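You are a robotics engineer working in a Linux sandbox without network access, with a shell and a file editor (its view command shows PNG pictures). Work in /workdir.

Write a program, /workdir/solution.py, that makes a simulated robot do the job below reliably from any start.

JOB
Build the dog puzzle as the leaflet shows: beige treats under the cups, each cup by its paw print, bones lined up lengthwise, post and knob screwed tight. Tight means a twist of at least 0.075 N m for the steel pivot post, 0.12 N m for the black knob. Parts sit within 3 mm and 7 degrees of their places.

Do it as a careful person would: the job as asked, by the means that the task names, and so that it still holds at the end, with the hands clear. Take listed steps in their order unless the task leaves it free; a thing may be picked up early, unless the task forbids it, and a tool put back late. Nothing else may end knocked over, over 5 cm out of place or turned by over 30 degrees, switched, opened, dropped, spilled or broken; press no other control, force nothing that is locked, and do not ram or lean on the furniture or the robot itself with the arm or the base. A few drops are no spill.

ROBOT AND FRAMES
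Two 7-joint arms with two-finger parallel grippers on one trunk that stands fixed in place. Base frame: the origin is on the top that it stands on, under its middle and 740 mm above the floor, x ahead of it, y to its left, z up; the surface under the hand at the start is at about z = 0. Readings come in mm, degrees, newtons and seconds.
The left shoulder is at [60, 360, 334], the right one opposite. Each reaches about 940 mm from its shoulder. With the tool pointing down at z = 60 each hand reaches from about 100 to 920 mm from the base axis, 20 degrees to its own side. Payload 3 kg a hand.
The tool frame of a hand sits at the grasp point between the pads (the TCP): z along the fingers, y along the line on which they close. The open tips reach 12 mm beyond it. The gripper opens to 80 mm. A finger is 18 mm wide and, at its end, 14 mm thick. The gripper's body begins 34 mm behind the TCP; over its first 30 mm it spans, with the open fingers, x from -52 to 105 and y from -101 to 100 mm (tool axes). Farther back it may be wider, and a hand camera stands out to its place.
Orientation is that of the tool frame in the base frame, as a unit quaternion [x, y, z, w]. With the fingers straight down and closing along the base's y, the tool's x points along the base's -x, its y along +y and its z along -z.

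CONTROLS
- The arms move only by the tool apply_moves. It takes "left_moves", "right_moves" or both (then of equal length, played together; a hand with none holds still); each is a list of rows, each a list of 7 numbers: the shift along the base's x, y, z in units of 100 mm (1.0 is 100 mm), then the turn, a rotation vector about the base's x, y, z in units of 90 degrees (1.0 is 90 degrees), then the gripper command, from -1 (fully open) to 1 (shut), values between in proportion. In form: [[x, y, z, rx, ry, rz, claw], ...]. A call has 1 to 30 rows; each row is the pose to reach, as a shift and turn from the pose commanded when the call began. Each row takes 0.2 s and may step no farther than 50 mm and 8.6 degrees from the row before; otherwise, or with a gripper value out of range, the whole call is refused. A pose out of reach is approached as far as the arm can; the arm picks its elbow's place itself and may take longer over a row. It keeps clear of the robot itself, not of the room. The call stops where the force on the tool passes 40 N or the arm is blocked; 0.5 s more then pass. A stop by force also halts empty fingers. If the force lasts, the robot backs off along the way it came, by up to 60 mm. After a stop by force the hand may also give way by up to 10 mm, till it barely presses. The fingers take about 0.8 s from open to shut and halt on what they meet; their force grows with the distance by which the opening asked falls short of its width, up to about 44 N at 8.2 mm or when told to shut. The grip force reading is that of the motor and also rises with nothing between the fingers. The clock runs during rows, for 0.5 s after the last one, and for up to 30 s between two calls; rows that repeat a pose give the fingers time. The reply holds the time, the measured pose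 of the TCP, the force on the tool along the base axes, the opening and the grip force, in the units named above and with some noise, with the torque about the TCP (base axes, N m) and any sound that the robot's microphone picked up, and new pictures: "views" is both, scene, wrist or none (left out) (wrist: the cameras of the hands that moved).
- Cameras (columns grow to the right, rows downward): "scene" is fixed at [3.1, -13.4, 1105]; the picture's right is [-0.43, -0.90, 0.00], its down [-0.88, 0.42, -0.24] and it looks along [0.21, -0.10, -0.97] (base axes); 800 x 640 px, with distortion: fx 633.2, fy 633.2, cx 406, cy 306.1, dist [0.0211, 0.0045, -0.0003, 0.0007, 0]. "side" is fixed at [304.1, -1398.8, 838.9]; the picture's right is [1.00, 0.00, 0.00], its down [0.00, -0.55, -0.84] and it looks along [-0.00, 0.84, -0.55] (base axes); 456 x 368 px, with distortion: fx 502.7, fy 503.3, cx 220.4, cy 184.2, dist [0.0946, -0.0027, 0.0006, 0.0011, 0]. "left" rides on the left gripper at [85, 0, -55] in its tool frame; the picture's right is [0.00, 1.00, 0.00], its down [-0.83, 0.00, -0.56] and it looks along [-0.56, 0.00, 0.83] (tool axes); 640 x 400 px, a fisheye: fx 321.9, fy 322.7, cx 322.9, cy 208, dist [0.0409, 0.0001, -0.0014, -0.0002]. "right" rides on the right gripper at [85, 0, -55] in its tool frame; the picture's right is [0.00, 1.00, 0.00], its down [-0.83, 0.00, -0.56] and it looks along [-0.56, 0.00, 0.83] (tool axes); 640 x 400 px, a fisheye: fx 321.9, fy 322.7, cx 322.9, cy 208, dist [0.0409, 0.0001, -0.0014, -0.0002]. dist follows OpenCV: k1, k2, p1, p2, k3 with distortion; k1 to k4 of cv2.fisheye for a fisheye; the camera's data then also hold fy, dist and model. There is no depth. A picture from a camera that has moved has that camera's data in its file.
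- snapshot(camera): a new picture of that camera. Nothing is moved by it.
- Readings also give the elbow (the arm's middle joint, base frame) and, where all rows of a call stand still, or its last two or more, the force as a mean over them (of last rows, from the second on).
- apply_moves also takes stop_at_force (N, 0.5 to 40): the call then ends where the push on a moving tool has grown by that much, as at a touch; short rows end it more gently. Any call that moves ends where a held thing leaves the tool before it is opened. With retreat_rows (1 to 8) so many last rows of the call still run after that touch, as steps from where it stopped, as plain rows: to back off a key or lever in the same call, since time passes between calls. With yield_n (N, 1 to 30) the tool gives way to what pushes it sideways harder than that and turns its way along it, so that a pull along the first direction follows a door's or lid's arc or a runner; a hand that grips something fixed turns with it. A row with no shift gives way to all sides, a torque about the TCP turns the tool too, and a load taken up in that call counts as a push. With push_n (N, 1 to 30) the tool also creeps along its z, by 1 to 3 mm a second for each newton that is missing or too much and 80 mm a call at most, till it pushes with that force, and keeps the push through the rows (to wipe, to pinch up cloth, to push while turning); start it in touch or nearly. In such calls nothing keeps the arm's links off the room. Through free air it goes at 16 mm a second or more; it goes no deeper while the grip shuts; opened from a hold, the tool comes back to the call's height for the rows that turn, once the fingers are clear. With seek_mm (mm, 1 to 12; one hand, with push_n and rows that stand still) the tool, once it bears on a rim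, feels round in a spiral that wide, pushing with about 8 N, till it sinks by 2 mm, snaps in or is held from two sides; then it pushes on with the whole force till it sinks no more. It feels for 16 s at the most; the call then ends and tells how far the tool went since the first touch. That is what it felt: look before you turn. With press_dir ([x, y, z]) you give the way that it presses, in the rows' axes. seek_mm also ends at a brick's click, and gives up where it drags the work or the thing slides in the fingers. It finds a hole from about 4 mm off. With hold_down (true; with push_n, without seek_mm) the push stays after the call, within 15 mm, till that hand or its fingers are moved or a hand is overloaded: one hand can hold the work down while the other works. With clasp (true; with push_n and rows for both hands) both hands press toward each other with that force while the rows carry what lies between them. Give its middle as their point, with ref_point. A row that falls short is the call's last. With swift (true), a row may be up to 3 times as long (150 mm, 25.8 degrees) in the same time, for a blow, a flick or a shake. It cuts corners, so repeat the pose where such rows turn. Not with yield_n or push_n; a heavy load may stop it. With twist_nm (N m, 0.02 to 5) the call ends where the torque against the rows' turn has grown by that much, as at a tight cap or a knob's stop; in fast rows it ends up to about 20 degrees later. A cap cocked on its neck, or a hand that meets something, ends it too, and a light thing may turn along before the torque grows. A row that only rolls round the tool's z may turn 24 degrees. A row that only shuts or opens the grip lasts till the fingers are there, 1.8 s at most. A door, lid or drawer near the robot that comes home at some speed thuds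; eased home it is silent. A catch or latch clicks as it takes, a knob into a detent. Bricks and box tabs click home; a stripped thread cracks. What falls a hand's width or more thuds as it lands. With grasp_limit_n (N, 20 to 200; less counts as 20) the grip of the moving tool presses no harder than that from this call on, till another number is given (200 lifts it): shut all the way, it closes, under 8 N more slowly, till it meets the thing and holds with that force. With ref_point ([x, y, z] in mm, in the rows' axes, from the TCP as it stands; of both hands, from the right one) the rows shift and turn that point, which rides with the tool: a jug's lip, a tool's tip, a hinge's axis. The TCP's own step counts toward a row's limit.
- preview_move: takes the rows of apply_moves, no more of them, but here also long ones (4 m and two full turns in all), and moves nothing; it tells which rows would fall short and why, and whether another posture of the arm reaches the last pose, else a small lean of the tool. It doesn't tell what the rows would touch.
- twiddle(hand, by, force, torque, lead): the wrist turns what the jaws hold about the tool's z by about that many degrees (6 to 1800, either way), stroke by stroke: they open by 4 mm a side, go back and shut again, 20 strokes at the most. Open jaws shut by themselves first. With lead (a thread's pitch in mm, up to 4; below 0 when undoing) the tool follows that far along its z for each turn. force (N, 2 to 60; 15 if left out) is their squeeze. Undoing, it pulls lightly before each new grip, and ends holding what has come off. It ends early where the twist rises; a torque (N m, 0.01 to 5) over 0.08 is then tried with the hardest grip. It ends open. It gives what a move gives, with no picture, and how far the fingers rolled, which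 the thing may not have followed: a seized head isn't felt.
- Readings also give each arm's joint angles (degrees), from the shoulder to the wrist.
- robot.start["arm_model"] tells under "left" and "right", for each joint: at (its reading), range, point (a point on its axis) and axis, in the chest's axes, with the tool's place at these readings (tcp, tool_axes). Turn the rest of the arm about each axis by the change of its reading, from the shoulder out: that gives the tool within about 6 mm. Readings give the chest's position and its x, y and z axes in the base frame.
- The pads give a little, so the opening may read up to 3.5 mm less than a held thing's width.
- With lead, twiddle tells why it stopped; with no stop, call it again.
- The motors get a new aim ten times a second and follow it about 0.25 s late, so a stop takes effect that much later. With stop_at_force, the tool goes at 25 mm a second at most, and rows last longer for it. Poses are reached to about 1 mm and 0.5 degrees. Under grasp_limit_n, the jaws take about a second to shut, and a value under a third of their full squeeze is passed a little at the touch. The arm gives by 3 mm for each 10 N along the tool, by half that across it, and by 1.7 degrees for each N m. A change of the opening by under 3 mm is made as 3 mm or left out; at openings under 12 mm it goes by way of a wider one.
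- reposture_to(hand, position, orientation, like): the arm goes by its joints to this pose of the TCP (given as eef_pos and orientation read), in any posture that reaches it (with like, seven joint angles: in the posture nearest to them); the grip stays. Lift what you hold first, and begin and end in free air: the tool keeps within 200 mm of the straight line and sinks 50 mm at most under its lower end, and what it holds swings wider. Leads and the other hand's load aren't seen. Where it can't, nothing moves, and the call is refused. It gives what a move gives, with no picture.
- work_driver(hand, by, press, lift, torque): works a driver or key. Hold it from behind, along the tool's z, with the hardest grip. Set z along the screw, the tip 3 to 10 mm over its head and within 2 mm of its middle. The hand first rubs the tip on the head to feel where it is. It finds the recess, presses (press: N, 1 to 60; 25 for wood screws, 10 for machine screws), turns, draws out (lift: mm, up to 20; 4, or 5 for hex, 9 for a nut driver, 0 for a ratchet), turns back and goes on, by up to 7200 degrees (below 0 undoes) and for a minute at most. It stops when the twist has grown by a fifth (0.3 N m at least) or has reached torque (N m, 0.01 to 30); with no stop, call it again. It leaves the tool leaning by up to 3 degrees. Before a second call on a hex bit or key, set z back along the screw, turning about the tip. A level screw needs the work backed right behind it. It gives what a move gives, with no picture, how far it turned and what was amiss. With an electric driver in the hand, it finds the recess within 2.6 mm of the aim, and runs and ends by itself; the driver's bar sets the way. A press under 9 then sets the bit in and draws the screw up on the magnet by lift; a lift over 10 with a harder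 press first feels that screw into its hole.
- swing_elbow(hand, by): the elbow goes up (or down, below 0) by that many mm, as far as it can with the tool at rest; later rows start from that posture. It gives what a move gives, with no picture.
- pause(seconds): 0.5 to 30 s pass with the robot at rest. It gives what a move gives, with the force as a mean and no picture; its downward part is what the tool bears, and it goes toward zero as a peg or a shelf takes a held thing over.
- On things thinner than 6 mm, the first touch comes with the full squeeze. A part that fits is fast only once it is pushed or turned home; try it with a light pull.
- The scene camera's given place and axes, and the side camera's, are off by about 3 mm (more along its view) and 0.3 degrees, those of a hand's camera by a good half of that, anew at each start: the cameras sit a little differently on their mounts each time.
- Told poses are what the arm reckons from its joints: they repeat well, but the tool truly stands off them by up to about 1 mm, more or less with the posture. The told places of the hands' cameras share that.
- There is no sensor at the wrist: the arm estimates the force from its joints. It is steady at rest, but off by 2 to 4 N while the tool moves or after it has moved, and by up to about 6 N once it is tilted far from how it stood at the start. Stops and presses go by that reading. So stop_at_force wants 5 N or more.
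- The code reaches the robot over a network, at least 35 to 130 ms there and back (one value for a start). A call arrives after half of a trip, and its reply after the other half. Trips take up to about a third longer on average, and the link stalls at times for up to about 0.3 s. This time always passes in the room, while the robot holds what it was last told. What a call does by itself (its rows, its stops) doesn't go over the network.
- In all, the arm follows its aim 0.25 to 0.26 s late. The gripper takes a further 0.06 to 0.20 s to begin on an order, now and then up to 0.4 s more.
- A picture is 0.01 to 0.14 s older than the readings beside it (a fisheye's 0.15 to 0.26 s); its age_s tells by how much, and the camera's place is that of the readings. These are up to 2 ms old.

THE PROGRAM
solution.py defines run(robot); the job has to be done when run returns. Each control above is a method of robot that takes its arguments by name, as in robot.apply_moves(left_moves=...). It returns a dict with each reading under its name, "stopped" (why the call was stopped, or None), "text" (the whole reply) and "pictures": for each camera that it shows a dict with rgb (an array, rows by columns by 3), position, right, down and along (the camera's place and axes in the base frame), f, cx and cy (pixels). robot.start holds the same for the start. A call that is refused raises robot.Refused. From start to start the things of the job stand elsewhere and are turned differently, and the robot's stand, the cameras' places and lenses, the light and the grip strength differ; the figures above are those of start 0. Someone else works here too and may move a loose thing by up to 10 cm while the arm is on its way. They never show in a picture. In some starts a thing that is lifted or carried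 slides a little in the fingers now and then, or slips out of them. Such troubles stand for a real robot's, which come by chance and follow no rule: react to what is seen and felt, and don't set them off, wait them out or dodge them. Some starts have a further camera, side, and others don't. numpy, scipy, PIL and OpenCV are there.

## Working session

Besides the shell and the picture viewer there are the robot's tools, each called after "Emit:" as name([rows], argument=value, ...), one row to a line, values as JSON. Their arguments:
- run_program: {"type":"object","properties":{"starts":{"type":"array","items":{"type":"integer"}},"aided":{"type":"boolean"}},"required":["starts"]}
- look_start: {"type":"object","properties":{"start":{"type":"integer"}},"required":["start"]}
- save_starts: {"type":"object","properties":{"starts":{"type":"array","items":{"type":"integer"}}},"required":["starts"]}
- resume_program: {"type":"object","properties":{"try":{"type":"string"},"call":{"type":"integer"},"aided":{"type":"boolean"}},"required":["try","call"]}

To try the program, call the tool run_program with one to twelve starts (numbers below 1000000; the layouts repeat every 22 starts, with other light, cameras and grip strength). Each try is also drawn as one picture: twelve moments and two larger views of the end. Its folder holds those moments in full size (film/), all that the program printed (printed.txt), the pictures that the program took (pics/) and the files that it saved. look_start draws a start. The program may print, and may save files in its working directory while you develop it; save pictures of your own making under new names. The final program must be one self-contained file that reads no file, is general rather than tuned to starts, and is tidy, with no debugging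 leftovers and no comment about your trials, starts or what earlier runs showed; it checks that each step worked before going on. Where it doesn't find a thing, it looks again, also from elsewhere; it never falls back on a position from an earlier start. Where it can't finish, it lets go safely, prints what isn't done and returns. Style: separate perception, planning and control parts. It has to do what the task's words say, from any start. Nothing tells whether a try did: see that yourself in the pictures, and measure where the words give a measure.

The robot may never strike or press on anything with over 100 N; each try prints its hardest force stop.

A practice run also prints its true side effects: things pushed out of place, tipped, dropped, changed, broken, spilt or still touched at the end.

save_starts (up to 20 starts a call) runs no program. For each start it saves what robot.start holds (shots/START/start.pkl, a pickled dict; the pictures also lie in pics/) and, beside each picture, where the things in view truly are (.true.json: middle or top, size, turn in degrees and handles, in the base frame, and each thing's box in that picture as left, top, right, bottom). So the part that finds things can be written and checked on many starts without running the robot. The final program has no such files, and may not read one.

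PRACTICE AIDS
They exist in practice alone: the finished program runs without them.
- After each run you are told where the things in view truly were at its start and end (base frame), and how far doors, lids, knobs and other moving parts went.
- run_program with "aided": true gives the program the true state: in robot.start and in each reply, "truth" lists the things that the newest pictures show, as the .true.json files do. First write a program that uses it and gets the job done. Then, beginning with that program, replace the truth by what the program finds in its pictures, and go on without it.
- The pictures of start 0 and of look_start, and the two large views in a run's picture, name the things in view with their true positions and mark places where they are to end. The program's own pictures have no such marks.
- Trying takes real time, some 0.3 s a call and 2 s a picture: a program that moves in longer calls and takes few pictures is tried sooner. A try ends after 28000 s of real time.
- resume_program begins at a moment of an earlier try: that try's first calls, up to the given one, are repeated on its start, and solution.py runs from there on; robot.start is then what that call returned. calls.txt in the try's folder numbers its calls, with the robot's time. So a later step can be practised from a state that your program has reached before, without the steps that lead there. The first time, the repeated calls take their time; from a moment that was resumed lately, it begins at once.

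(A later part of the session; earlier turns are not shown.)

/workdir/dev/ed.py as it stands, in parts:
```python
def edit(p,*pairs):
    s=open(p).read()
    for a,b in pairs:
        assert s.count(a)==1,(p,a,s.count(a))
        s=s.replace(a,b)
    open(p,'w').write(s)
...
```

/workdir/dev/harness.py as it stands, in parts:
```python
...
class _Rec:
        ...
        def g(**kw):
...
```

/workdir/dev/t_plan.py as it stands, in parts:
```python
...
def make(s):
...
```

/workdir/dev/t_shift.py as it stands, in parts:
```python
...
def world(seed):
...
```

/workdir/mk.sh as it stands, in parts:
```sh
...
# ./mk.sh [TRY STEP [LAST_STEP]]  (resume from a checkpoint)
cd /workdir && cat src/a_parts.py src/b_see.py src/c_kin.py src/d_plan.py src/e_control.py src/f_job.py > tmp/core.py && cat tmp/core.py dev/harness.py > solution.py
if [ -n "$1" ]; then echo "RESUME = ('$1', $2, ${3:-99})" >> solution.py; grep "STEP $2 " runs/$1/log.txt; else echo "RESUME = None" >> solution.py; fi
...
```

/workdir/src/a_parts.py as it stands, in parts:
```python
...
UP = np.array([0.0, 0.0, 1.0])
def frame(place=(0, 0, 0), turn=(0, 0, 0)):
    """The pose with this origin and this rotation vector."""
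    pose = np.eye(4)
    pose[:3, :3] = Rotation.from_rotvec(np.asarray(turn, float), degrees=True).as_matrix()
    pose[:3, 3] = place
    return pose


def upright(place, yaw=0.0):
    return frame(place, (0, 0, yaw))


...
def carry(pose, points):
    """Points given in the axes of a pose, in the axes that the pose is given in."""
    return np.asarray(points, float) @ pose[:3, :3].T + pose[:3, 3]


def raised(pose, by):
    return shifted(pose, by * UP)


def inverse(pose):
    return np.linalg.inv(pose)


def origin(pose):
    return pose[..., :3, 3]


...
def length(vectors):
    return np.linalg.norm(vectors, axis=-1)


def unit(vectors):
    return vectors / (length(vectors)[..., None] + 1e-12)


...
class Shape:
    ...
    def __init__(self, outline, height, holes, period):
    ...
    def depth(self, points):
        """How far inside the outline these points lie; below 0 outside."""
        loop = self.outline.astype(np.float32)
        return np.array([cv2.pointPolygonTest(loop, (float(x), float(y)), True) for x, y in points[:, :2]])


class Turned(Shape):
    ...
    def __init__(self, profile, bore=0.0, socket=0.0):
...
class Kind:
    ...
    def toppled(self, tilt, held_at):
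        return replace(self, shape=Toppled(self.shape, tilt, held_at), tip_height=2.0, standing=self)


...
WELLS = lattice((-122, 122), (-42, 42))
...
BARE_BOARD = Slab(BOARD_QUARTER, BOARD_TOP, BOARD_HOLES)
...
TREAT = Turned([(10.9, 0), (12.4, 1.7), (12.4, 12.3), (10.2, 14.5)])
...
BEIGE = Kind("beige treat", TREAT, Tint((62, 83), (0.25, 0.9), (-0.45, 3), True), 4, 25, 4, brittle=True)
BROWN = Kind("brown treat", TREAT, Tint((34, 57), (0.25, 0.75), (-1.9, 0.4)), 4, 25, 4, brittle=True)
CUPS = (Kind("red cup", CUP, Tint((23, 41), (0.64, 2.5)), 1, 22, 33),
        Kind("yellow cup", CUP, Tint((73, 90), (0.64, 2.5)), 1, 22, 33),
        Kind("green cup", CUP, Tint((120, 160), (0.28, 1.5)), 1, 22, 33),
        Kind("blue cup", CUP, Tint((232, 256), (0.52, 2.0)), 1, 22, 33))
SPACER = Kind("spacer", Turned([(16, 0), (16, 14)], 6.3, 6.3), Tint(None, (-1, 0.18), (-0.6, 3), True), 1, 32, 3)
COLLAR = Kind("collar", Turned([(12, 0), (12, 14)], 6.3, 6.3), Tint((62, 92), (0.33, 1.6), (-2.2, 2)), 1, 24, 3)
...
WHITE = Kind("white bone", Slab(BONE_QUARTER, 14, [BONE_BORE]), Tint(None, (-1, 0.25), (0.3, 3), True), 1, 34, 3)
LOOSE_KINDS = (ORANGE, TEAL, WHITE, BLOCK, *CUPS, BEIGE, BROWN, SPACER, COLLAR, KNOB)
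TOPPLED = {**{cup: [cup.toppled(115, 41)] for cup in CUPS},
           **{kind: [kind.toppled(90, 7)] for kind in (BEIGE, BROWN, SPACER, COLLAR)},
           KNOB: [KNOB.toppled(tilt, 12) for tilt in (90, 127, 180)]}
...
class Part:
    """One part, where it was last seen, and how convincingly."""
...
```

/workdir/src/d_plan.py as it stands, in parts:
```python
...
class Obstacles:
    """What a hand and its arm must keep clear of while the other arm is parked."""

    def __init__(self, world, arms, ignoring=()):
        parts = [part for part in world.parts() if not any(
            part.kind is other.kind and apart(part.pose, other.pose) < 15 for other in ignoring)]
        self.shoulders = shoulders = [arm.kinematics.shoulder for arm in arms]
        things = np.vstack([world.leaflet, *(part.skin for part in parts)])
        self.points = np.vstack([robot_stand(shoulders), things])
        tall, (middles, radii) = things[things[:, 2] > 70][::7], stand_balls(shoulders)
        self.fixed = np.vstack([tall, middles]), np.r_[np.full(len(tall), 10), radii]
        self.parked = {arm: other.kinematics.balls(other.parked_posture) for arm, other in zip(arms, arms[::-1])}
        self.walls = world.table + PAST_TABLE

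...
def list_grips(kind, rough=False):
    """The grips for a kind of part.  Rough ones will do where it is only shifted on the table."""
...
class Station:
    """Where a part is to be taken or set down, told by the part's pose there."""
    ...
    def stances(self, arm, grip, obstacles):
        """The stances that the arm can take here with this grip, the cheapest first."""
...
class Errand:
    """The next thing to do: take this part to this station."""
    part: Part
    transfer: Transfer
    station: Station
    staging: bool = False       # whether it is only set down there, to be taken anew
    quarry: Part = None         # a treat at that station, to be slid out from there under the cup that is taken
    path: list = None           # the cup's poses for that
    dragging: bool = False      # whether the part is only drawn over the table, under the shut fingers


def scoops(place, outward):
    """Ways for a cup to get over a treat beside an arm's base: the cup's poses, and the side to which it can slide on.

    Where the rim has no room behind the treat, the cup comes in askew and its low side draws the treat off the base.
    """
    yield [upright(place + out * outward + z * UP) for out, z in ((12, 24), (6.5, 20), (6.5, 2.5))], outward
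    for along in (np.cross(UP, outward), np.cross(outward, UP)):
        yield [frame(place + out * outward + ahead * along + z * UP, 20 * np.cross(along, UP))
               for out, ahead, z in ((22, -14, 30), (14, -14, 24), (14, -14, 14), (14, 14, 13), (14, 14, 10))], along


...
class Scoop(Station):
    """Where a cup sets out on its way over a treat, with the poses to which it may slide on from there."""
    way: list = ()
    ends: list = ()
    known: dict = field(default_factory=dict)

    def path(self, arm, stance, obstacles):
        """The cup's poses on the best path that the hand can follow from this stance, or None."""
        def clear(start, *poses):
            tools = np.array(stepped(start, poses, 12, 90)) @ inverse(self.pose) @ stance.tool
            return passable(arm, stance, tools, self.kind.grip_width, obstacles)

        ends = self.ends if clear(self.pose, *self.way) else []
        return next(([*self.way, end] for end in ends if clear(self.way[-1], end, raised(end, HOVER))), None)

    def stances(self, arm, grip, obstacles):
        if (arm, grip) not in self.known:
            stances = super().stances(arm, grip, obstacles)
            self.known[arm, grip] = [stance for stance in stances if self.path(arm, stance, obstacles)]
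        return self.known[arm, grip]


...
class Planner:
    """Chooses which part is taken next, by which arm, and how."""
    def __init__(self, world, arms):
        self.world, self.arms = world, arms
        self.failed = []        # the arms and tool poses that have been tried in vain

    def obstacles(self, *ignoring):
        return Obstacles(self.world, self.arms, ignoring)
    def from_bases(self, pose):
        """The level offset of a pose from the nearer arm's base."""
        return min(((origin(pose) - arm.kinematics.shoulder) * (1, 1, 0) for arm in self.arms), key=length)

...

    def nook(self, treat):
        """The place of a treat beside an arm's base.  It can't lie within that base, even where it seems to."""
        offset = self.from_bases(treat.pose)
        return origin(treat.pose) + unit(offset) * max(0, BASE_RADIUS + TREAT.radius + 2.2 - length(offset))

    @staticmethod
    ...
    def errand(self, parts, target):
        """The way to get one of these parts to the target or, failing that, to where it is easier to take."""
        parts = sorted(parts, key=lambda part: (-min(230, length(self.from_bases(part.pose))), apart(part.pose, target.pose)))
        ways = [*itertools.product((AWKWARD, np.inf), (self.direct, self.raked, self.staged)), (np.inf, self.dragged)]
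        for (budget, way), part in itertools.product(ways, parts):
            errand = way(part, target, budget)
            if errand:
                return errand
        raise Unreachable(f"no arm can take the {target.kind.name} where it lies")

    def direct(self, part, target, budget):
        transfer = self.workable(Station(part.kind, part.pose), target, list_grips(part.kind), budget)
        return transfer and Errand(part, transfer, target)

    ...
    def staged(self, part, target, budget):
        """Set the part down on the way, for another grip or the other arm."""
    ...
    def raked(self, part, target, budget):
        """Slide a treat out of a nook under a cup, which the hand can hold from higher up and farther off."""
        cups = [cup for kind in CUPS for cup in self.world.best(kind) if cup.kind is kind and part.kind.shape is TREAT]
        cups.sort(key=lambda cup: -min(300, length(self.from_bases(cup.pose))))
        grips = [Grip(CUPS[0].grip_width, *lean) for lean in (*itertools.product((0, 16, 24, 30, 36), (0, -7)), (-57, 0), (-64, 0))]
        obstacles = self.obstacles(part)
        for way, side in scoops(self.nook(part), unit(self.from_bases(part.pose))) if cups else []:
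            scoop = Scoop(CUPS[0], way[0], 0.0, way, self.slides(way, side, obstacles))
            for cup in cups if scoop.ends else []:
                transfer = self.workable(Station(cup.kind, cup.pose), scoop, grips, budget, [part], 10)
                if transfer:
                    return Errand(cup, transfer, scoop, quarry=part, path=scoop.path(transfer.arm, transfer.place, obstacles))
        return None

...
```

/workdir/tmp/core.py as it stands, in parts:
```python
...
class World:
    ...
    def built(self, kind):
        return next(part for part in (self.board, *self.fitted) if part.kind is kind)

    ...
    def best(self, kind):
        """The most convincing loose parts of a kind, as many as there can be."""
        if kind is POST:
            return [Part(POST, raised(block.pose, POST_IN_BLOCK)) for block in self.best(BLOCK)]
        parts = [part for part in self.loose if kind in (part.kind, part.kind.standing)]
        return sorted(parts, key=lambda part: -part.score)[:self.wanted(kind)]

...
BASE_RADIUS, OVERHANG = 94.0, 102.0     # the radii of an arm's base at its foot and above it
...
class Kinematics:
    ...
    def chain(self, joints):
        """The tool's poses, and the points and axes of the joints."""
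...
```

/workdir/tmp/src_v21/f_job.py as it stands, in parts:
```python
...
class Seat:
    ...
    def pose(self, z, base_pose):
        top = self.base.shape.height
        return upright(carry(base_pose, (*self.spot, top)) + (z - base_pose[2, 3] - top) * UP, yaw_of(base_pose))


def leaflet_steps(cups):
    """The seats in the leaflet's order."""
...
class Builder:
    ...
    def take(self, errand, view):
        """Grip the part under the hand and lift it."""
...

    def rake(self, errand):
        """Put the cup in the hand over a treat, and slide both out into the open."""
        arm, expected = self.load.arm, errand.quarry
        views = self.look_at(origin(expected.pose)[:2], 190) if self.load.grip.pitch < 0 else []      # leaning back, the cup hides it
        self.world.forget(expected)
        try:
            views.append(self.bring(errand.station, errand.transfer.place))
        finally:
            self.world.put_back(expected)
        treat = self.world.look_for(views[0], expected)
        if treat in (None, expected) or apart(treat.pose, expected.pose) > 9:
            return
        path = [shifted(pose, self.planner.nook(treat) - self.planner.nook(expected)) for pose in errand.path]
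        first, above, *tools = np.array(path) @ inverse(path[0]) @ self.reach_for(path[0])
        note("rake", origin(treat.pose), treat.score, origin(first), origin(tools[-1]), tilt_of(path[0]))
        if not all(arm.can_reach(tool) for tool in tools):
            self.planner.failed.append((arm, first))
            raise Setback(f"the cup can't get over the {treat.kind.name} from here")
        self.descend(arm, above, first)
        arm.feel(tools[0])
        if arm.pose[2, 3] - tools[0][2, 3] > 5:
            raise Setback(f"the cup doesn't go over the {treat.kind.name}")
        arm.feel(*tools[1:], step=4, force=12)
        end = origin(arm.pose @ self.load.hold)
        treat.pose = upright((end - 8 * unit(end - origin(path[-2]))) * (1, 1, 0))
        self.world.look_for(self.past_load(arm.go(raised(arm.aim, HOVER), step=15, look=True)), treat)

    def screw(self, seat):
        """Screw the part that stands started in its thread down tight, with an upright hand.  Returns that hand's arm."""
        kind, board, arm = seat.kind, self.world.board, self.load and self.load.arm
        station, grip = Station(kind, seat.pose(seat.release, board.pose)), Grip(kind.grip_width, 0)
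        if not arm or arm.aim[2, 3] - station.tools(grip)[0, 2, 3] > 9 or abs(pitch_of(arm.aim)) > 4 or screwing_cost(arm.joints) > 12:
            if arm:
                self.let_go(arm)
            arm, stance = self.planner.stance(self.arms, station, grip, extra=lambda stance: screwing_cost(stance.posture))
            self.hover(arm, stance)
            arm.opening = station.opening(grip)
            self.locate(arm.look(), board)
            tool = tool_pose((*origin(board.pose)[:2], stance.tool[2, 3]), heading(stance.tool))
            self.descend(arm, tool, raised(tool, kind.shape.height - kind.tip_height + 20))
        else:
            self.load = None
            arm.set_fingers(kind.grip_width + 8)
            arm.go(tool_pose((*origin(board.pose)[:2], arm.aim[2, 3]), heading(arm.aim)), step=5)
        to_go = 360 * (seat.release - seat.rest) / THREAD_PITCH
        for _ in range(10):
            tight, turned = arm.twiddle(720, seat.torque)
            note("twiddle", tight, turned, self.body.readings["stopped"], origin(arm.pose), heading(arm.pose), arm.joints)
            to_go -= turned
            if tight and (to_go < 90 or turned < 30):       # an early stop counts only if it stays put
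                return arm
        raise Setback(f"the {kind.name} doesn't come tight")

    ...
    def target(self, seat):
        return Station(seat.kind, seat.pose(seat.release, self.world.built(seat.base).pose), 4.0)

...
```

```bash
cd /workdir && cat dev/harness.py; cat dev/scen_own.py; cat dev/t_plan.py | head -60
```

```text
# ---------------- dev harness (not part of the final program) ----------------
import pickle as _pickle, time as _time, traceback as _tb
_LOG = []; _REC = []; _STATE = {'n': 0, 't': 0}
def tilt_of(pose): return np.degrees(np.arccos(np.clip(pose[2, 2], -1, 1)))
def _fmt(v):
    if isinstance(v, (np.ndarray, list, tuple)):
        try: return '[' + ' '.join(f'{float(x):.1f}' for x in np.ravel(v)) + ']'
        except Exception: return str(v)
    if isinstance(v, (float, np.floating)): return f'{v:.2f}'
    return str(v)
def note(*a):
    _LOG.append(f"#{_STATE['n']} t{_STATE['t']:.0f} " + ' '.join(_fmt(v) for v in a))
class _Rec:
    def __init__(s, r): s._r = r; s.start = r.start; s.Refused = r.Refused; _REC.append(('start', None, s._slim(r.start)))
    def _slim(s, rep):
        d = dict(rep); d['pictures'] = {c: {k: v for k, v in p.items() if k != 'rgb'} for c, p in (rep.get('pictures') or {}).items()}
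        return d
    def __getattr__(s, name):
        f = getattr(s._r, name)
        def g(**kw):
            _STATE['n'] += 1
            try: rep = f(**kw)
            except s.Refused as e:
                _REC.append((name, kw, str(e))); note('REFUSED', name, str(e)[:200]); raise
            _STATE['t'] = rep.get('time_s', _STATE['t']); _REC.append((name, kw, s._slim(rep)))
            if name == 'preview_move' and 'every row' not in rep['text']: note('   pv:', rep['text'][:230])
            if name == 'apply_moves' and rep.get('stopped') and 'stop_at_force' not in kw: note('   stopped:', rep['stopped'])
            if 'left the tool' in str(rep.get('stopped')):
                side = kw.get('hand') or ('left' if 'left_moves' in kw else 'right')
                note('SLIP', name, side, rep[side + '_eef_pos'], 'from', [r for _, _, r in _REC[:-1] if isinstance(r, dict) and 'time_s' in r and side + '_eef_pos' in r][-1][side + '_eef_pos'], 'w', rep[side + '_gripper_width'])
            for t in rep.get('truth') or []:
                key = (t['name'], tuple(np.round(np.array(t['centre']) / 10)))
                if t.get('tilt', 0) > 12 and key not in _TILTED and t['centre'][2] < 70: _TILTED.add(key); note('TILTED', t['name'], t['centre'], t['tilt'], t['yaw'])
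            return rep
        return g
_TILTED = set()
_KINDS = [*LOOSE_KINDS, POST, BOARD, *(k for ks in TOPPLED.values() for k in ks)]
_CHECK = []
def _plain(v):
    if isinstance(v, Part): return ('PART', {k: _plain(x) for k, x in vars(v).items()})
    if isinstance(v, Kind): return ('KIND', _KINDS.index(v))
    if isinstance(v, set): return ('SET', [_plain(x) for x in v])
    if isinstance(v, list): return [_plain(x) for x in v]
    return v.copy() if isinstance(v, np.ndarray) else v
def _rich(v):
    if isinstance(v, tuple) and len(v) == 2 and isinstance(v[0], str):
        if v[0] == 'SET': return {_rich(x) for x in v[1]}
        if v[0] == 'KIND' and isinstance(v[1], str): return next(k for k in _KINDS if k.name == v[1])
        return _KINDS[v[1]] if v[0] == 'KIND' else Part(**{k: _rich(x) for k, x in v[1].items()})
    return [_rich(x) for x in v] if isinstance(v, list) else v
def _restore(b, c):
    b.world = World(np.eye(4), np.array([(-FAR, -900), (770, c['world'].get('left_edge', 0))]), None); vars(b.world).update({k: _rich(v) for k, v in c['world'].items()}); b.cups = _rich(c['cups']); b.planner = Planner(b.world, b.arms)
    for a, d in zip(b.arms, c['arms']):
        vars(a).update(d)
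        if length(motion(a.aim, a.pose)[0]) > 20: a.aim = a.pose
_fit = Builder.fit; _STATE['step'] = 0; _STATE['from'] = 0; _STATE['to'] = 99
def _fit_saved(self, seat):
    k = _STATE['step']; _STATE['step'] += 1
    if not _STATE['from'] <= k <= _STATE['to']: return
    _CHECK.append(dict(step=k, call=_STATE['n'], world={a: _plain(v) for a, v in vars(self.world).items()}, cups=_plain(list(self.cups)),
                       arms=[{a: getattr(arm, a) for a in ('aim', 'opening', 'mount', 'cast')} for arm in self.arms], start=_STATE['start']))
    note('STEP', k, seat.kind.name)
    try: return _fit(self, seat)
    except Setback as e:
        if seat.kind.shape not in (TREAT, CUP) or self.load: raise
        note('FAILED', e)
Builder.fit = _fit_saved
def _run(robot):
    _STATE['start'] = _REC[0][2]
    if RESUME:
        c = [c for c in _pickle.load(open(f'/workdir/runs/{RESUME[0]}/check.pkl', 'rb')) if c['step'] == RESUME[1]][0]
        now = robot.start; robot.start = _STATE['start'] = c['start']; _STATE['from'] = RESUME[1]; _STATE['to'] = (RESUME + (99,))[2]
        _REC[0] = ('start', None, dict(c['start'], pictures=_REC[0][2]['pictures'])); _REC.extend([('skipped', None, {})] * c['call']); _STATE['n'] = c['call']
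        def survey(self, attempt):
            self.body.readings = now; _restore(self, c)
            for a in self.arms: note('calib', a.side, a.mount)
        Builder.survey = survey
    _run0(robot)
_run0 = run
def run(robot):
    t0 = _time.time(); c0 = _time.process_time()
    import builtins
    def _print(*a): note('PRINT', *a); builtins.print(*a)
    globals()['print'] = _print
    try: _run(_Rec(robot))
    except Exception:
        note('CRASH', _tb.format_exc()); builtins.print('CRASH', _tb.format_exc()[-400:])
    note('END real', _time.time() - t0, 'cpu', _time.process_time() - c0)
    open('log.txt', 'w').write('\n'.join(_LOG) + '\n'); _pickle.dump(_REC, open('rec.pkl', 'wb')); _pickle.dump(_CHECK, open('check.pkl', 'wb'))



# dev scenario: treats within 160 mm of the left base are only handled by the left arm leaning far back
_list_transfers0 = list_transfers
def list_transfers(arms, source, target, obstacles, grips):
    if min(length(origin(s.pose)[:2] - (60, 360)) for s in (source, target)) < 160 and not (source.kind in CUPS and target.gap):
        arms, grips = arms[:1], [g for g in grips if g.pitch < -48]
    return _list_transfers0(arms, source, target, obstacles, grips)
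_STATE['to'] = 3
"""Offline planning over the 22 layouts, from the true places (the untold parts are found in the scene picture or guessed)."""
import sys; sys.path.insert(0,'dev')
from replay import *
import json,time
KN={k.name.split()[0]:k for k in (BEIGE,BROWN,*CUPS,ORANGE,TEAL,WHITE)}
def layout(s):
    T={}
    for f in glob.glob(f'shots/{s}/pics/*.true.json'):
        for t in json.load(open(f))['things']: T[(t['name'],tuple(t['centre']))]=t
    parts=[]
    for (n,c),t in T.items():
        if 'board' in n: b=upright((c[0],c[1],0),t['yaw'])
        else: parts.append(Part(KN[n.split()[0]],upright((c[0],c[1],0),t['yaw'])))
    return b,parts
def make(s):
    st=pickle.load(open(f'shots/{s}/start.pkl','rb'))
    class Rb: start=st; Refused=KeyError
    B=Builder(Rb); b,parts=layout(s); by=b[1,3]
    foot=np.array([(533,y) for y in np.arange(by-535,by-95,10)]); leaf=np.vstack([lifted(foot+(z*.53,0),z) for z in np.arange(0,275,15)])
    B.world=W=World(b,np.array([(-FAR,by-650),(770,max(448,by+660))]),leaf)
    v=B.body.view(st["pictures"]["scene"]); v.cast=v.find_cast(); W.observe(v)
    extra=[p for k in (BLOCK,SPACER,COLLAR,KNOB) for p in W.best(k) if not any(overlap(p,q) for q in parts)]
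    W.loose=parts+extra
    r=dict(st)
    for a in B.arms:
        a.aim=PARKED[a.side]; r[a.side+'_joint angles']=a.parked_posture
    B.body.readings=r; B.planner=Planner(W,B.arms)
    return B
if __name__=='__main__':
  for s in map(int,sys.argv[1:]):
    B=make(s); W=B.world; b=W.board; out=[]; t0=time.time()
    seats=leaflet_steps((CUPS[0],CUPS[3],CUPS[1],CUPS[2]))
    for seat in seats:
        k=seat.kind; nm=k.name[:3]
        if not W.best(k): out.append(nm+':unseen')
        for it in range(3):
            if not W.best(k): break
            tg=Station(k,seat.pose(seat.release,W.built(seat.base).pose),4.0)
            try: e=B.planner.errand(W.best(k),tg)
            except Setback as e: out.append(f'{nm}:FAIL{origin(W.best(k)[0].pose)[:2].round()}'); break
            staged=e.station is not tg; tr=e.transfer
            fl=lambda st:('F' if abs(st.posture[4])>110 else '')+('s%d'%abs(st.posture[2]) if abs(st.posture[2])>25 else '')+('e%d'%st.posture[3] if st.posture[3]>163 else '')
            if tr.cost>20 or staged: out.append(f"{nm}:{tr.arm.side[0]}{tr.grip.pitch}{'o%d'%tr.grip.offset if tr.grip.offset else ''}{'W' if tr.grip.side else ''}{'K' if tr.grip.skew else ''}{fl(tr.pick)}/{fl(tr.place)}c{tr.cost:.0f}"+(f'->{origin(e.station.pose)[:2].round()}' if staged else '')+(f'RAKE {e.part.kind.name} h{heading(tr.place.tool):.0f} t{tilt_of(e.path[0]):.0f} {origin(e.path[-1])[:2].round()}' if e.quarry else ''))
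            if e.quarry: e.quarry.pose=upright((origin(e.path[-1])-8*unit(origin(e.path[-1])-origin(e.path[-2])))*(1,1,0)); continue
            W.forget(e.part); W.post_in_block&=k is not POST
            if not staged: break
            W.loose.append(Part(k,e.station.pose))
        W.fitted.append(Part(k,seat.pose(seat.rest,W.built(seat.base).pose)))
    print(s,origin(b.pose)[:2],f'{time.time()-t0:.0f}s',*out,flush=True)
```

```bash
cd /workdir && cp -r src tmp/src_v22 && grep -n "BASE_RADIUS\|OVERHANG" src/*.py | head; sed -n '/^class World/,$p' src/b_see.py
```

```text
src/c_kin.py:72:BASE_RADIUS, OVERHANG = 94.0, 102.0     # the radii of an arm's base at its foot and above it
src/c_kin.py:84:        solids += [lifted(circle(np.interp(z, (25, 40, 145, 170), (BASE_RADIUS, OVERHANG, OVERHANG, 80)), 72, (x, y)), z)
src/d_plan.py:386:        return unit(nearest) * max(0, OVERHANG - length(nearest))
src/d_plan.py:391:        return origin(treat.pose) + unit(offset) * max(0, BASE_RADIUS + TREAT.radius + 2.2 - length(offset))
class World:
    """What is known of the table: the board, the loose parts, the fitted parts and the things round them."""

    def __init__(self, board, table, leaflet):
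        self.board = Part(BOARD, board)
        self.table, self.leaflet = table, leaflet
        self.loose, self.fitted = [], []
        self.strays = set()     # the kinds that have been dropped or lost: they may lie toppled, askew or on the board
        self.post_in_block = True

    def move(self, part, pose):
        """Note where a part of the puzzle is now.  The board takes the fitted parts along; the others can only turn."""
        if part is self.board:
            change = upright((*origin(pose)[:2], 0), yaw_of(pose)) @ inverse(part.pose)
            for other in (part, *self.fitted):
                other.pose = change @ other.pose
        else:
            part.pose = upright(origin(part.pose), yaw_of(pose))

    def measure(self, view, base):
        """The fit of the board, or of a bone on it, to a view."""
        view = view.without([part.skin for part in self.parts() if part.skin[:, 2].max() > base.skin[:, 2].max()])
        shape, reach = (PRINTED_BOARD, 130) if base is self.board else (base.kind.shape, 6)
        return measure_base(view, shape, base.pose, reach)

    def standing_posts(self):
        return [Part(POST, raised(part.pose, POST_IN_BLOCK))
                for part in self.loose if part.kind is BLOCK and self.post_in_block]

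    def parts(self):
        return [self.board, *self.fitted, *self.loose, *self.standing_posts()]

    def built(self, kind):
        return next(part for part in (self.board, *self.fitted) if part.kind is kind)

    def wanted(self, kind):
        """How many parts of a kind are still to be fitted."""
        return kind.count - sum(part.kind is kind for part in self.fitted)

    def best(self, kind):
        """The most convincing loose parts of a kind, as many as there can be."""
        if kind is POST:
            return [Part(POST, raised(block.pose, POST_IN_BLOCK)) for block in self.best(BLOCK)]
        parts = [part for part in self.loose if kind in (part.kind, part.kind.standing)]
        return sorted(parts, key=lambda part: -part.score)[:self.wanted(kind)]

    def forget(self, part):
        self.loose = [other for other in self.loose if other is not part]

    def miss(self, kind):
        self.strays |= {kind} & set(LOOSE_KINDS)

    def take(self, part):
        self.forget(part)
        self.post_in_block &= part.kind is not POST

    def fit(self, part):
        """Note that a part is in its seat, and so isn't a loose one that may have been seen there."""
        self.fitted.append(part)
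        self.loose = [other for other in self.loose if part.kind not in (other.kind, other.kind.standing) or not overlap(part, other)]

    def put_back(self, part):
        if part.kind is POST:
            self.post_in_block = True
        else:
            self.loose.append(part)

    @staticmethod
    def doubt(parts):
        """Let new sightings outweigh these."""
        for part in parts:
            part.score /= 2

    def look_for(self, view, expected):
        """The part that a close view shows for an expected one, or None."""
        self.doubt(part for part in self.loose if apart(part.pose, expected.pose) < 1)
        self.observe(view, around(expected.pose, 130))
        self.loose = [part for part in self.loose if part.score > 0.05]
        return min(self.best(expected.kind.standing or expected.kind), key=lambda part: apart(part.pose, expected.pose), default=None)

    def sightings(self, view, area):
        """All that looks like a loose part in an area, the most convincing first.  On the board, a part is less likely."""
        view = view.without([self.leaflet, *(part.skin for part in self.fitted)])
        strays = [kind for kind in LOOSE_KINDS if kind in self.strays and self.wanted(kind)]
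        toppled = [lying for kind in strays for lying in TOPPLED.get(kind, [])]
        parts = [replace(part, score=0.7 * part.score) for kind in (*strays, *toppled) if kind.tint not in (WOOD, BEIGE.tint)
                 for part in sight(view, kind, area, BOARD_TOP) if overlap(part, self.board)]
        parts += [part for kind in strays if kind.shape.period for part in sight_askew(view, kind, area)]
        view = view.without([self.board.skin])
        parts += [part for kind in (*LOOSE_KINDS, *toppled) for part in sight(view, kind, area)]
        return sorted(parts, key=lambda part: -part.score)

    def observe(self, view, area=TABLE_AREA):
        """Bring the board, and the loose parts in an area, up to date with a view."""
        fit = self.measure(view, self.board)
        if fit.support > 0.6 and fit.shown > 0.25 and max(map(length, motion(self.board.pose, fit.pose))) > 7:
            note("board moved", origin(fit.pose) - origin(self.board.pose), yaw_of(fit.pose) - yaw_of(self.board.pose), fit.support, fit.shown)
            self.move(self.board, fit.pose)
        table, seen, past = view.colours.table, [], view
        for part in self.sightings(view, area):
            behind_leaflet = length(self.leaflet[:, :2] - origin(part.pose)[:2]).min(initial=FAR) < 12
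            if past.shows(part.skin).mean() > 0.3 and not behind_leaflet and not any(overlap(part, other) for other in seen):
                seen.append(part)
                past = past.without([part.skin])
        view = view.without([self.leaflet, self.board.skin, *(part.skin for part in self.fitted)])
        for old in list(self.loose):
            if within(origin(old.pose)[:2], area, 1).all() and not any(overlap(old, new) for new in seen):
                seen += recognise(view, old)
            face = carry(old.pose, lifted(old.kind.shape.face, old.kind.shape.level))
            rivals = [new for new in seen if overlap(old, new)]
            gone = view.shows(face).mean() > 0.7 and sample(table, view.project(face)).mean() > 0.6
            if gone or any(new.score > (0.6 if new.kind is old.kind else 0.9) * old.score for new in rivals):
                self.forget(old)
            else:
                seen = [new for new in seen if new not in rivals]
        self.loose += seen
```

```bash
cd /workdir && cat > tmp/e.py <<'EOF'
import sys; sys.path.insert(0,'dev')
from ed import edit
edit('src/d_plan.py',
('''    def __init__(self, world, arms, ignoring=()):
        parts = [part for part in world.parts() if not any(''',
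'''    def __init__(self, world, arms, ignoring=(), foreseen=()):
        parts = [part for part in (*world.parts(), *foreseen) if not any('''),
('''        self.failed = []        # the arms and tool poses that have been tried in vain
''','''        self.failed = []        # the arms and tool poses that have been tried in vain
        self.early_rakes = 6    # how many more may be planned for parts that aren't due yet
'''),
('''    def nook(self, treat):
        """The place of a treat beside an arm's base.  It can't lie within that base, even where it seems to."""
        offset = self.from_bases(treat.pose)
        return origin(treat.pose) + unit(offset) * max(0, BASE_RADIUS + TREAT.radius + 2.2 - length(offset))
''','''    def nook(self, part):
        """The place of a small part's side that faces an arm's base.  It can't lie within that base, even where it seems to."""
        offset = self.from_bases(part.pose)
        return origin(part.pose) + unit(offset) * max(-part.kind.shape.radius, BASE_RADIUS + 2.2 - length(offset))

    def cornered(self):
        """Yields the small parts beside an arm's base that no hand could take once the puzzle has grown."""
        board = self.world.board.pose
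        grown = [Part(WHITE, raised(board, 87.5)), *(Part(CUPS[0], board @ frame((*well, 23))) for well in WELLS)]
        for part in itertools.chain(*map(self.world.best, SMALL_KINDS)):
            if length(self.from_bases(part.pose)) < 170:
                source, obstacles = Station(part.kind, part.pose), Obstacles(self.world, self.arms, [part], grown)
                if not any(source.stances(arm, grip, obstacles) for grip in list_grips(part.kind, True) for arm in self.arms):
                    yield part
'''),
('''        """The way to get one of these parts to the target or, failing that, to where it is easier to take."""
''','''        """The way to get one of these parts to the target or, failing that, to where it is easier to take.

        While a cup is still loose, it first rakes out the cornered parts.
        """
        for part in self.cornered() if target.kind in CUPS and self.early_rakes else []:
            errand = self.raked(part, target, np.inf)
            if errand:
                self.early_rakes -= 1
                return errand
'''),
('''        """Slide a treat out of a nook under a cup, which the hand can hold from higher up and farther off."""
        cups = [cup for kind in CUPS for cup in self.world.best(kind) if cup.kind is kind and part.kind.shape is TREAT]
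''','''        """Slide a small part out of a nook under a cup, which the hand can hold from higher up and farther off."""
        cups = [cup for kind in CUPS for cup in self.world.best(kind) if cup.kind is kind and part.kind in SMALL_KINDS]
'''),
('''    """Ways for a cup to get over a treat beside an arm's base: the cup's poses, and the side to which it can slide on.

    Where the rim has no room behind the treat, the cup comes in askew and its low side draws the treat off the base.
    """
    yield [upright(place + out * outward + z * UP) for out, z in ((12, 24), (6.5, 20), (6.5, 2.5))], outward
''','''    """Ways for a cup to get over a small part in a nook: the cup's poses, and the side to which it can slide on.

    Where the rim has no room behind the part, the cup comes in askew and its low side draws the part off the arm's base.
    """
    yield [upright(place + out * outward + z * UP) for out, z in ((24.4, 24), (18.9, 20), (18.9, 2.5))], outward
'''),
('''((22, -14, 30), (14, -14, 24), (14, -14, 14), (14, 14, 13), (14, 14, 10))''','''((34.4, -14, 30), (26.4, -14, 24), (26.4, -14, 14), (26.4, 14, 13), (26.4, 14, 10))'''),
('''    quarry: Part = None         # a treat at that station,''','''    quarry: Part = None         # a small part at that station,'''),
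('''on its way over a treat, with''','''on its way over a small part, with'''),
)
edit('src/a_parts.py',
('''TOPPLED = {**{cup: [cup.toppled(115, 41)] for cup in CUPS},
           **{kind: [kind.toppled(90, 7)] for kind in (BEIGE, BROWN, SPACER, COLLAR)},''',
'''SMALL_KINDS = (BEIGE, BROWN, SPACER, COLLAR)        # these fit under a cup
TOPPLED = {**{cup: [cup.toppled(115, 41)] for cup in CUPS},
           **{kind: [kind.toppled(90, 7)] for kind in SMALL_KINDS},'''))
s=open('src/f_job.py').read()
a=s.index('    def rake(self, errand):'); b=s.index('    def screw(self, seat):')
blk=s[a:b].replace('Put the cup in the hand over a treat,','Put the cup in the hand over a small part,').replace('treat','part')
open('src/f_job.py','w').write(s[:a]+blk+s[b:])
EOF
python3 tmp/e.py && ./mk.sh && sed -n '/    def rake(self, errand):/,/    def screw/p' src/f_job.py
cat > dev/t_corner.py <<'EOF'
"""which parts near a base count as cornered, can they be raked, and could they have been taken later?"""
import sys; sys.path.insert(0,'dev')
import os; os.environ['OMP_NUM_THREADS']=os.environ['OPENBLAS_NUM_THREADS']='1'
from t_plan import *
import multiprocessing as mp
B=make(0); W=B.world; pl=B.planner
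cups=[Part(c,upright((x,y,0))) for c,(x,y) in zip(CUPS,((330,60),(430,120),(300,190),(400,10)))]
def one(a):
    bx,sy,bearing,step=a; out=[]; W.board.pose=upright((bx,-222,0),-88); seats=leaflet_steps(CUPS); W.post_in_block=False
    def upto(n):
        W.fitted=[]
        for seat in seats[:n]: W.fitted.append(Part(seat.kind,seat.pose(seat.rest,W.built(seat.base).pose)))
    seat=seats[step]
    for dist in (160,146,134,122,113):
        part=Part(seat.kind,upright((60+dist*np.cos(np.radians(bearing)),sy+dist*np.sin(np.radians(bearing)),0)))
        gap=-BARE_BOARD.depth(carry(inverse(W.board.pose),origin(part.pose))[None])[0]-seat.kind.shape.radius
        if gap<12: out.append(f'{dist}:x'); continue
        upto(4); W.loose=[part,*cups]; t=time.time()
        c=bool(list(pl.cornered())); t=time.time()-t
        r=c and pl.raked(part,None,np.inf)
        upto(step); W.loose=[part]; tg=Station(seat.kind,seat.pose(seat.release,W.built(seat.base).pose),4.0)
        e=pl.direct(part,tg,np.inf) or pl.staged(part,tg,np.inf)
        out.append(f'{dist}(gap {gap:.0f}):'+('C' if c else '-')+('R' if r else '-')+('NONE' if not e else 'ok'))
    print(seat.kind.name,bx,sy,bearing,*out,flush=True)
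with mp.Pool(2) as P: P.map(one,[(bx,-360,b,17) for bx in (315,280) for b in (-25,0,25,60)]+[(300,-360,b,9) for b in (0,50)]+[(300,360,b,11) for b in (0,-40)],1)
EOF
timeout 560 python3 dev/t_corner.py
```

```text
2419 tmp/core.py
    def rake(self, errand):
        """Put the cup in the hand over a small part, and slide both out into the open."""
        arm, expected = self.load.arm, errand.quarry
        views = self.look_at(origin(expected.pose)[:2], 190) if self.load.grip.pitch < 0 else []      # leaning back, the cup hides it
        self.world.forget(expected)
        try:
            views.append(self.bring(errand.station, errand.transfer.place))
        finally:
            self.world.put_back(expected)
        part = self.world.look_for(views[0], expected)
        if part in (None, expected) or apart(part.pose, expected.pose) > 9:
            return
        path = [shifted(pose, self.planner.nook(part) - self.planner.nook(expected)) for pose in errand.path]
        first, above, *tools = np.array(path) @ inverse(path[0]) @ self.reach_for(path[0])
        note("rake", origin(part.pose), part.score, origin(first), origin(tools[-1]), tilt_of(path[0]))
        if not all(arm.can_reach(tool) for tool in tools):
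            self.planner.failed.append((arm, first))
            raise Setback(f"the cup can't get over the {part.kind.name} from here")
        self.descend(arm, above, first)
        arm.feel(tools[0])
        if arm.pose[2, 3] - tools[0][2, 3] > 5:
            raise Setback(f"the cup doesn't go over the {part.kind.name}")
        arm.feel(*tools[1:], step=4, force=12)
        end = origin(arm.pose @ self.load.hold)
        part.pose = upright((end - 8 * unit(end - origin(path[-2]))) * (1, 1, 0))
        self.world.look_for(self.past_load(arm.go(raised(arm.aim, HOVER), step=15, look=True)), part)

    def screw(self, seat):
collar 315 -360 0 160:x 146(gap 20):--ok 134(gap 32):--ok 122(gap 44):CRNONE 113(gap 53):CRNONE
collar 315 -360 -25 160(gap 47):--ok 146(gap 52):--ok 134(gap 58):--ok 122(gap 65):CRNONE 113(gap 71):CRNONE
collar 315 -360 60 160(gap 81):--ok 146(gap 88):--ok 134(gap 95):--ok 122(gap 101):--ok 113(gap 106):--ok
collar 315 -360 25 160(gap 18):C-NONE 146(gap 31):CRNONE 134(gap 42):--NONE 122(gap 53):CRNONE 113(gap 62):CRNONE
collar 280 -360 -25 160(gap 31):--ok 146(gap 29):--ok 134(gap 31):--ok 122(gap 35):CRNONE 113(gap 39):CRNONE
collar 280 -360 0 160:x 146:x 134:x 122:x 113(gap 18):C-NONE
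collar 280 -360 25 160:x 146:x 134:x 122(gap 18):C-NONE 113(gap 27):C-NONE
collar 280 -360 60 160(gap 46):--ok 146(gap 53):--ok 134(gap 60):--ok 122(gap 66):--ok 113(gap 71):CRNONE
spacer 300 -360 0 160:x 146:x 134(gap 13):C-NONE 122(gap 25):CRNONE 113(gap 34):CRNONE
spacer 300 -360 50 160(gap 40):--ok 146(gap 49):--ok 134(gap 57):--ok 122(gap 65):--ok 113(gap 71):CRNONE
brown treat 300 360 0 160(gap 410):--ok 146(gap 411):--ok 134(gap 411):--ok 122(gap 412):--ok 113(gap 413):--ok
brown treat 300 360 -40 160(gap 310):--ok 146(gap 321):--ok 134(gap 330):--ok 122(gap 339):--ok 113(gap 346):--ok
```

```bash
cd /workdir && cat > tmp/t.py <<'EOF'
import sys; sys.path.insert(0,'dev')
from t_plan import *
B=make(0); W=B.world; pl=B.planner
for bx,bearing,dist in ((315,25,134),(315,0,146),(315,0,134),(315,-25,134),(280,60,122),(315,60,113),(280,-25,134)):
    W.board.pose=upright((bx,-222,0),-88); W.fitted=[]
    part=Part(COLLAR,upright((60+dist*np.cos(np.radians(bearing)),-360+dist*np.sin(np.radians(bearing)),0))); W.loose=[part]
    board=W.board.pose
    grown = [Part(WHITE, raised(board, 87.5)), *(Part(CUPS[0], board @ frame((*well, 23))) for well in WELLS)]
    source, obstacles = Station(part.kind, part.pose), Obstacles(W, B.arms, [part], grown)
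    L=[(round(s.cost),a.side[0],g.pitch) for g in list_grips(part.kind, True) for a in B.arms for s in source.stances(a,g,obstacles)]
    print(bx,bearing,dist,len(L),sorted(L)[:5])
EOF
python3 tmp/t.py
```

```text
315 25 134 2 [(21, 'l', 13), (126, 'r', 13)]
315 0 146 1 [(23, 'l', 13)]
315 0 134 1 [(30, 'l', 20)]
315 -25 134 8 [(33, 'l', 20), (113, 'r', 13), (114, 'r', 13), (115, 'r', 13), (119, 'r', 13)]
280 60 122 9 [(13, 'l', 29), (14, 'l', 29), (15, 'l', 29), (16, 'l', 25), (17, 'l', 25)]
315 60 113 1 [(20, 'l', 29)]
280 -25 134 1 [(122, 'r', 13)]
```

```bash
cd /workdir && cat > tmp/t.py <<'EOF'
import sys; sys.path.insert(0,'dev')
from t_plan import *
for s in range(22):
    B=make(s); W=B.world; pl=B.planner
    board=W.board.pose
    grown = [Part(WHITE, raised(board, 87.5)), *(Part(CUPS[0], board @ frame((*well, 23))) for well in WELLS)]
    for part in itertools.chain(*map(W.best, SMALL_KINDS)):
        d=length(pl.from_bases(part.pose))
        if d<185:
            source, obstacles = Station(part.kind, part.pose), Obstacles(W, B.arms, [part], grown)
            L=[(round(s.cost),a.side[0],g.pitch) for g in list_grips(part.kind, True) for a in B.arms for s in source.stances(a,g,obstacles)]
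            print(s,part.kind.name,origin(part.pose).round(),round(d),len(L),sorted(L)[:4],flush=True)
EOF
python3 tmp/t.py
```

```text
0 collar [ 156. -248.    0.] 147 113 [(1, 'l', 13), (1, 'l', 13), (2, 'l', 20), (2, 'l', 20)]
board moved [ 4.65 -6.01  2.52] 0.17 0.96 1.0
board moved [11.82  0.32  2.2 ] 0.14 0.97 0.95
4 beige treat [188. 377.   0.] 129 0 []
4 beige treat [149. 477.   0.] 147 27 [(16, 'l', -55), (18, 'l', -50), (18, 'l', -50), (22, 'l', -55)]
board moved [-1.79 10.68 -0.62] 0.19 0.96 1.0
9 beige treat [165. 387.   0.] 109 0 []
board moved [ 7.5  -1.85  2.98] 0.18 0.96 1.0
10 beige treat [215. 321.   0.] 160 295 [(0, 'r', -45), (0, 'r', -45), (0, 'r', 20), (0, 'r', 20)]
11 spacer [ 142. -235.    0.] 149 119 [(0, 'l', 13), (0, 'l', 13), (0, 'l', 13), (0, 'l', 20)]
12 beige treat [177. 327.   0.] 122 0 []
12 beige treat [224. 425.   0.] 176 67 [(7, 'l', -50), (7, 'r', -31), (8, 'r', -38), (9, 'l', -45)]
board moved [-4.52 -7.28  3.55] 0.21 0.95 1.0
14 spacer [ 189. -238.    0.] 177 11 [(4, 'l', -24), (12, 'l', -16), (12, 'l', 0), (14, 'l', 0)]
15 spacer [ 219. -340.    0.] 160 45 [(3, 'l', 13), (5, 'l', 8), (5, 'l', 13), (6, 'l', 8)]
board moved [-3.5   6.42  0.93] 0.44 1.0 0.53
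18 beige treat [200. 409.   0.] 148 24 [(7, 'r', 20), (9, 'r', 13), (13, 'r', 13), (14, 'r', 20)]
18 brown treat [242. 362.   0.] 182 224 [(0, 'r', -38), (0, 'r', -31), (0, 'r', -24), (0, 'r', 13)]
board moved [-7.66  5.16  0.23] -0.2 1.0 1.0
20 beige treat [114. 224.   0.] 146 249 [(0, 'r', 13), (0, 'r', 13), (0, 'r', 13), (0, 'r', 13)]
20 beige treat [178. 298.   0.] 133 122 [(3, 'r', 25), (3, 'r', 25), (4, 'r', 25), (6, 'r', 20)]
```

```bash
cd /workdir && cat > tmp/e.py <<'EOF'
import sys; sys.path.insert(0,'dev')
from ed import edit
edit('src/d_plan.py',
('''        """Yields the small parts beside an arm's base that no hand could take once the puzzle has grown."""''',
 '''        """Yields the small parts beside an arm's base that a hand could hardly take once the puzzle has grown."""'''),
('''                if not any(source.stances(arm, grip, obstacles) for grip in list_grips(part.kind, True) for arm in self.arms):
                    yield part
''','''                if sum(len(source.stances(arm, grip, obstacles)) for grip in list_grips(part.kind, True) for arm in self.arms) < 4:
                    yield part
'''))
EOF
python3 tmp/e.py && ./mk.sh && cat > dev/scen_corner.py <<'EOF'


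# dev scenario: every small part within 160 mm of a base counts as cornered
def _cornered(self):
    return [p for k in SMALL_KINDS for p in self.world.best(k) if length(self.from_bases(p.pose)) < 160]
Planner.cornered = _cornered
_STATE['to'] = 4
EOF
cat dev/scen_corner.py >> solution.py
```

```text
2419 tmp/core.py
```

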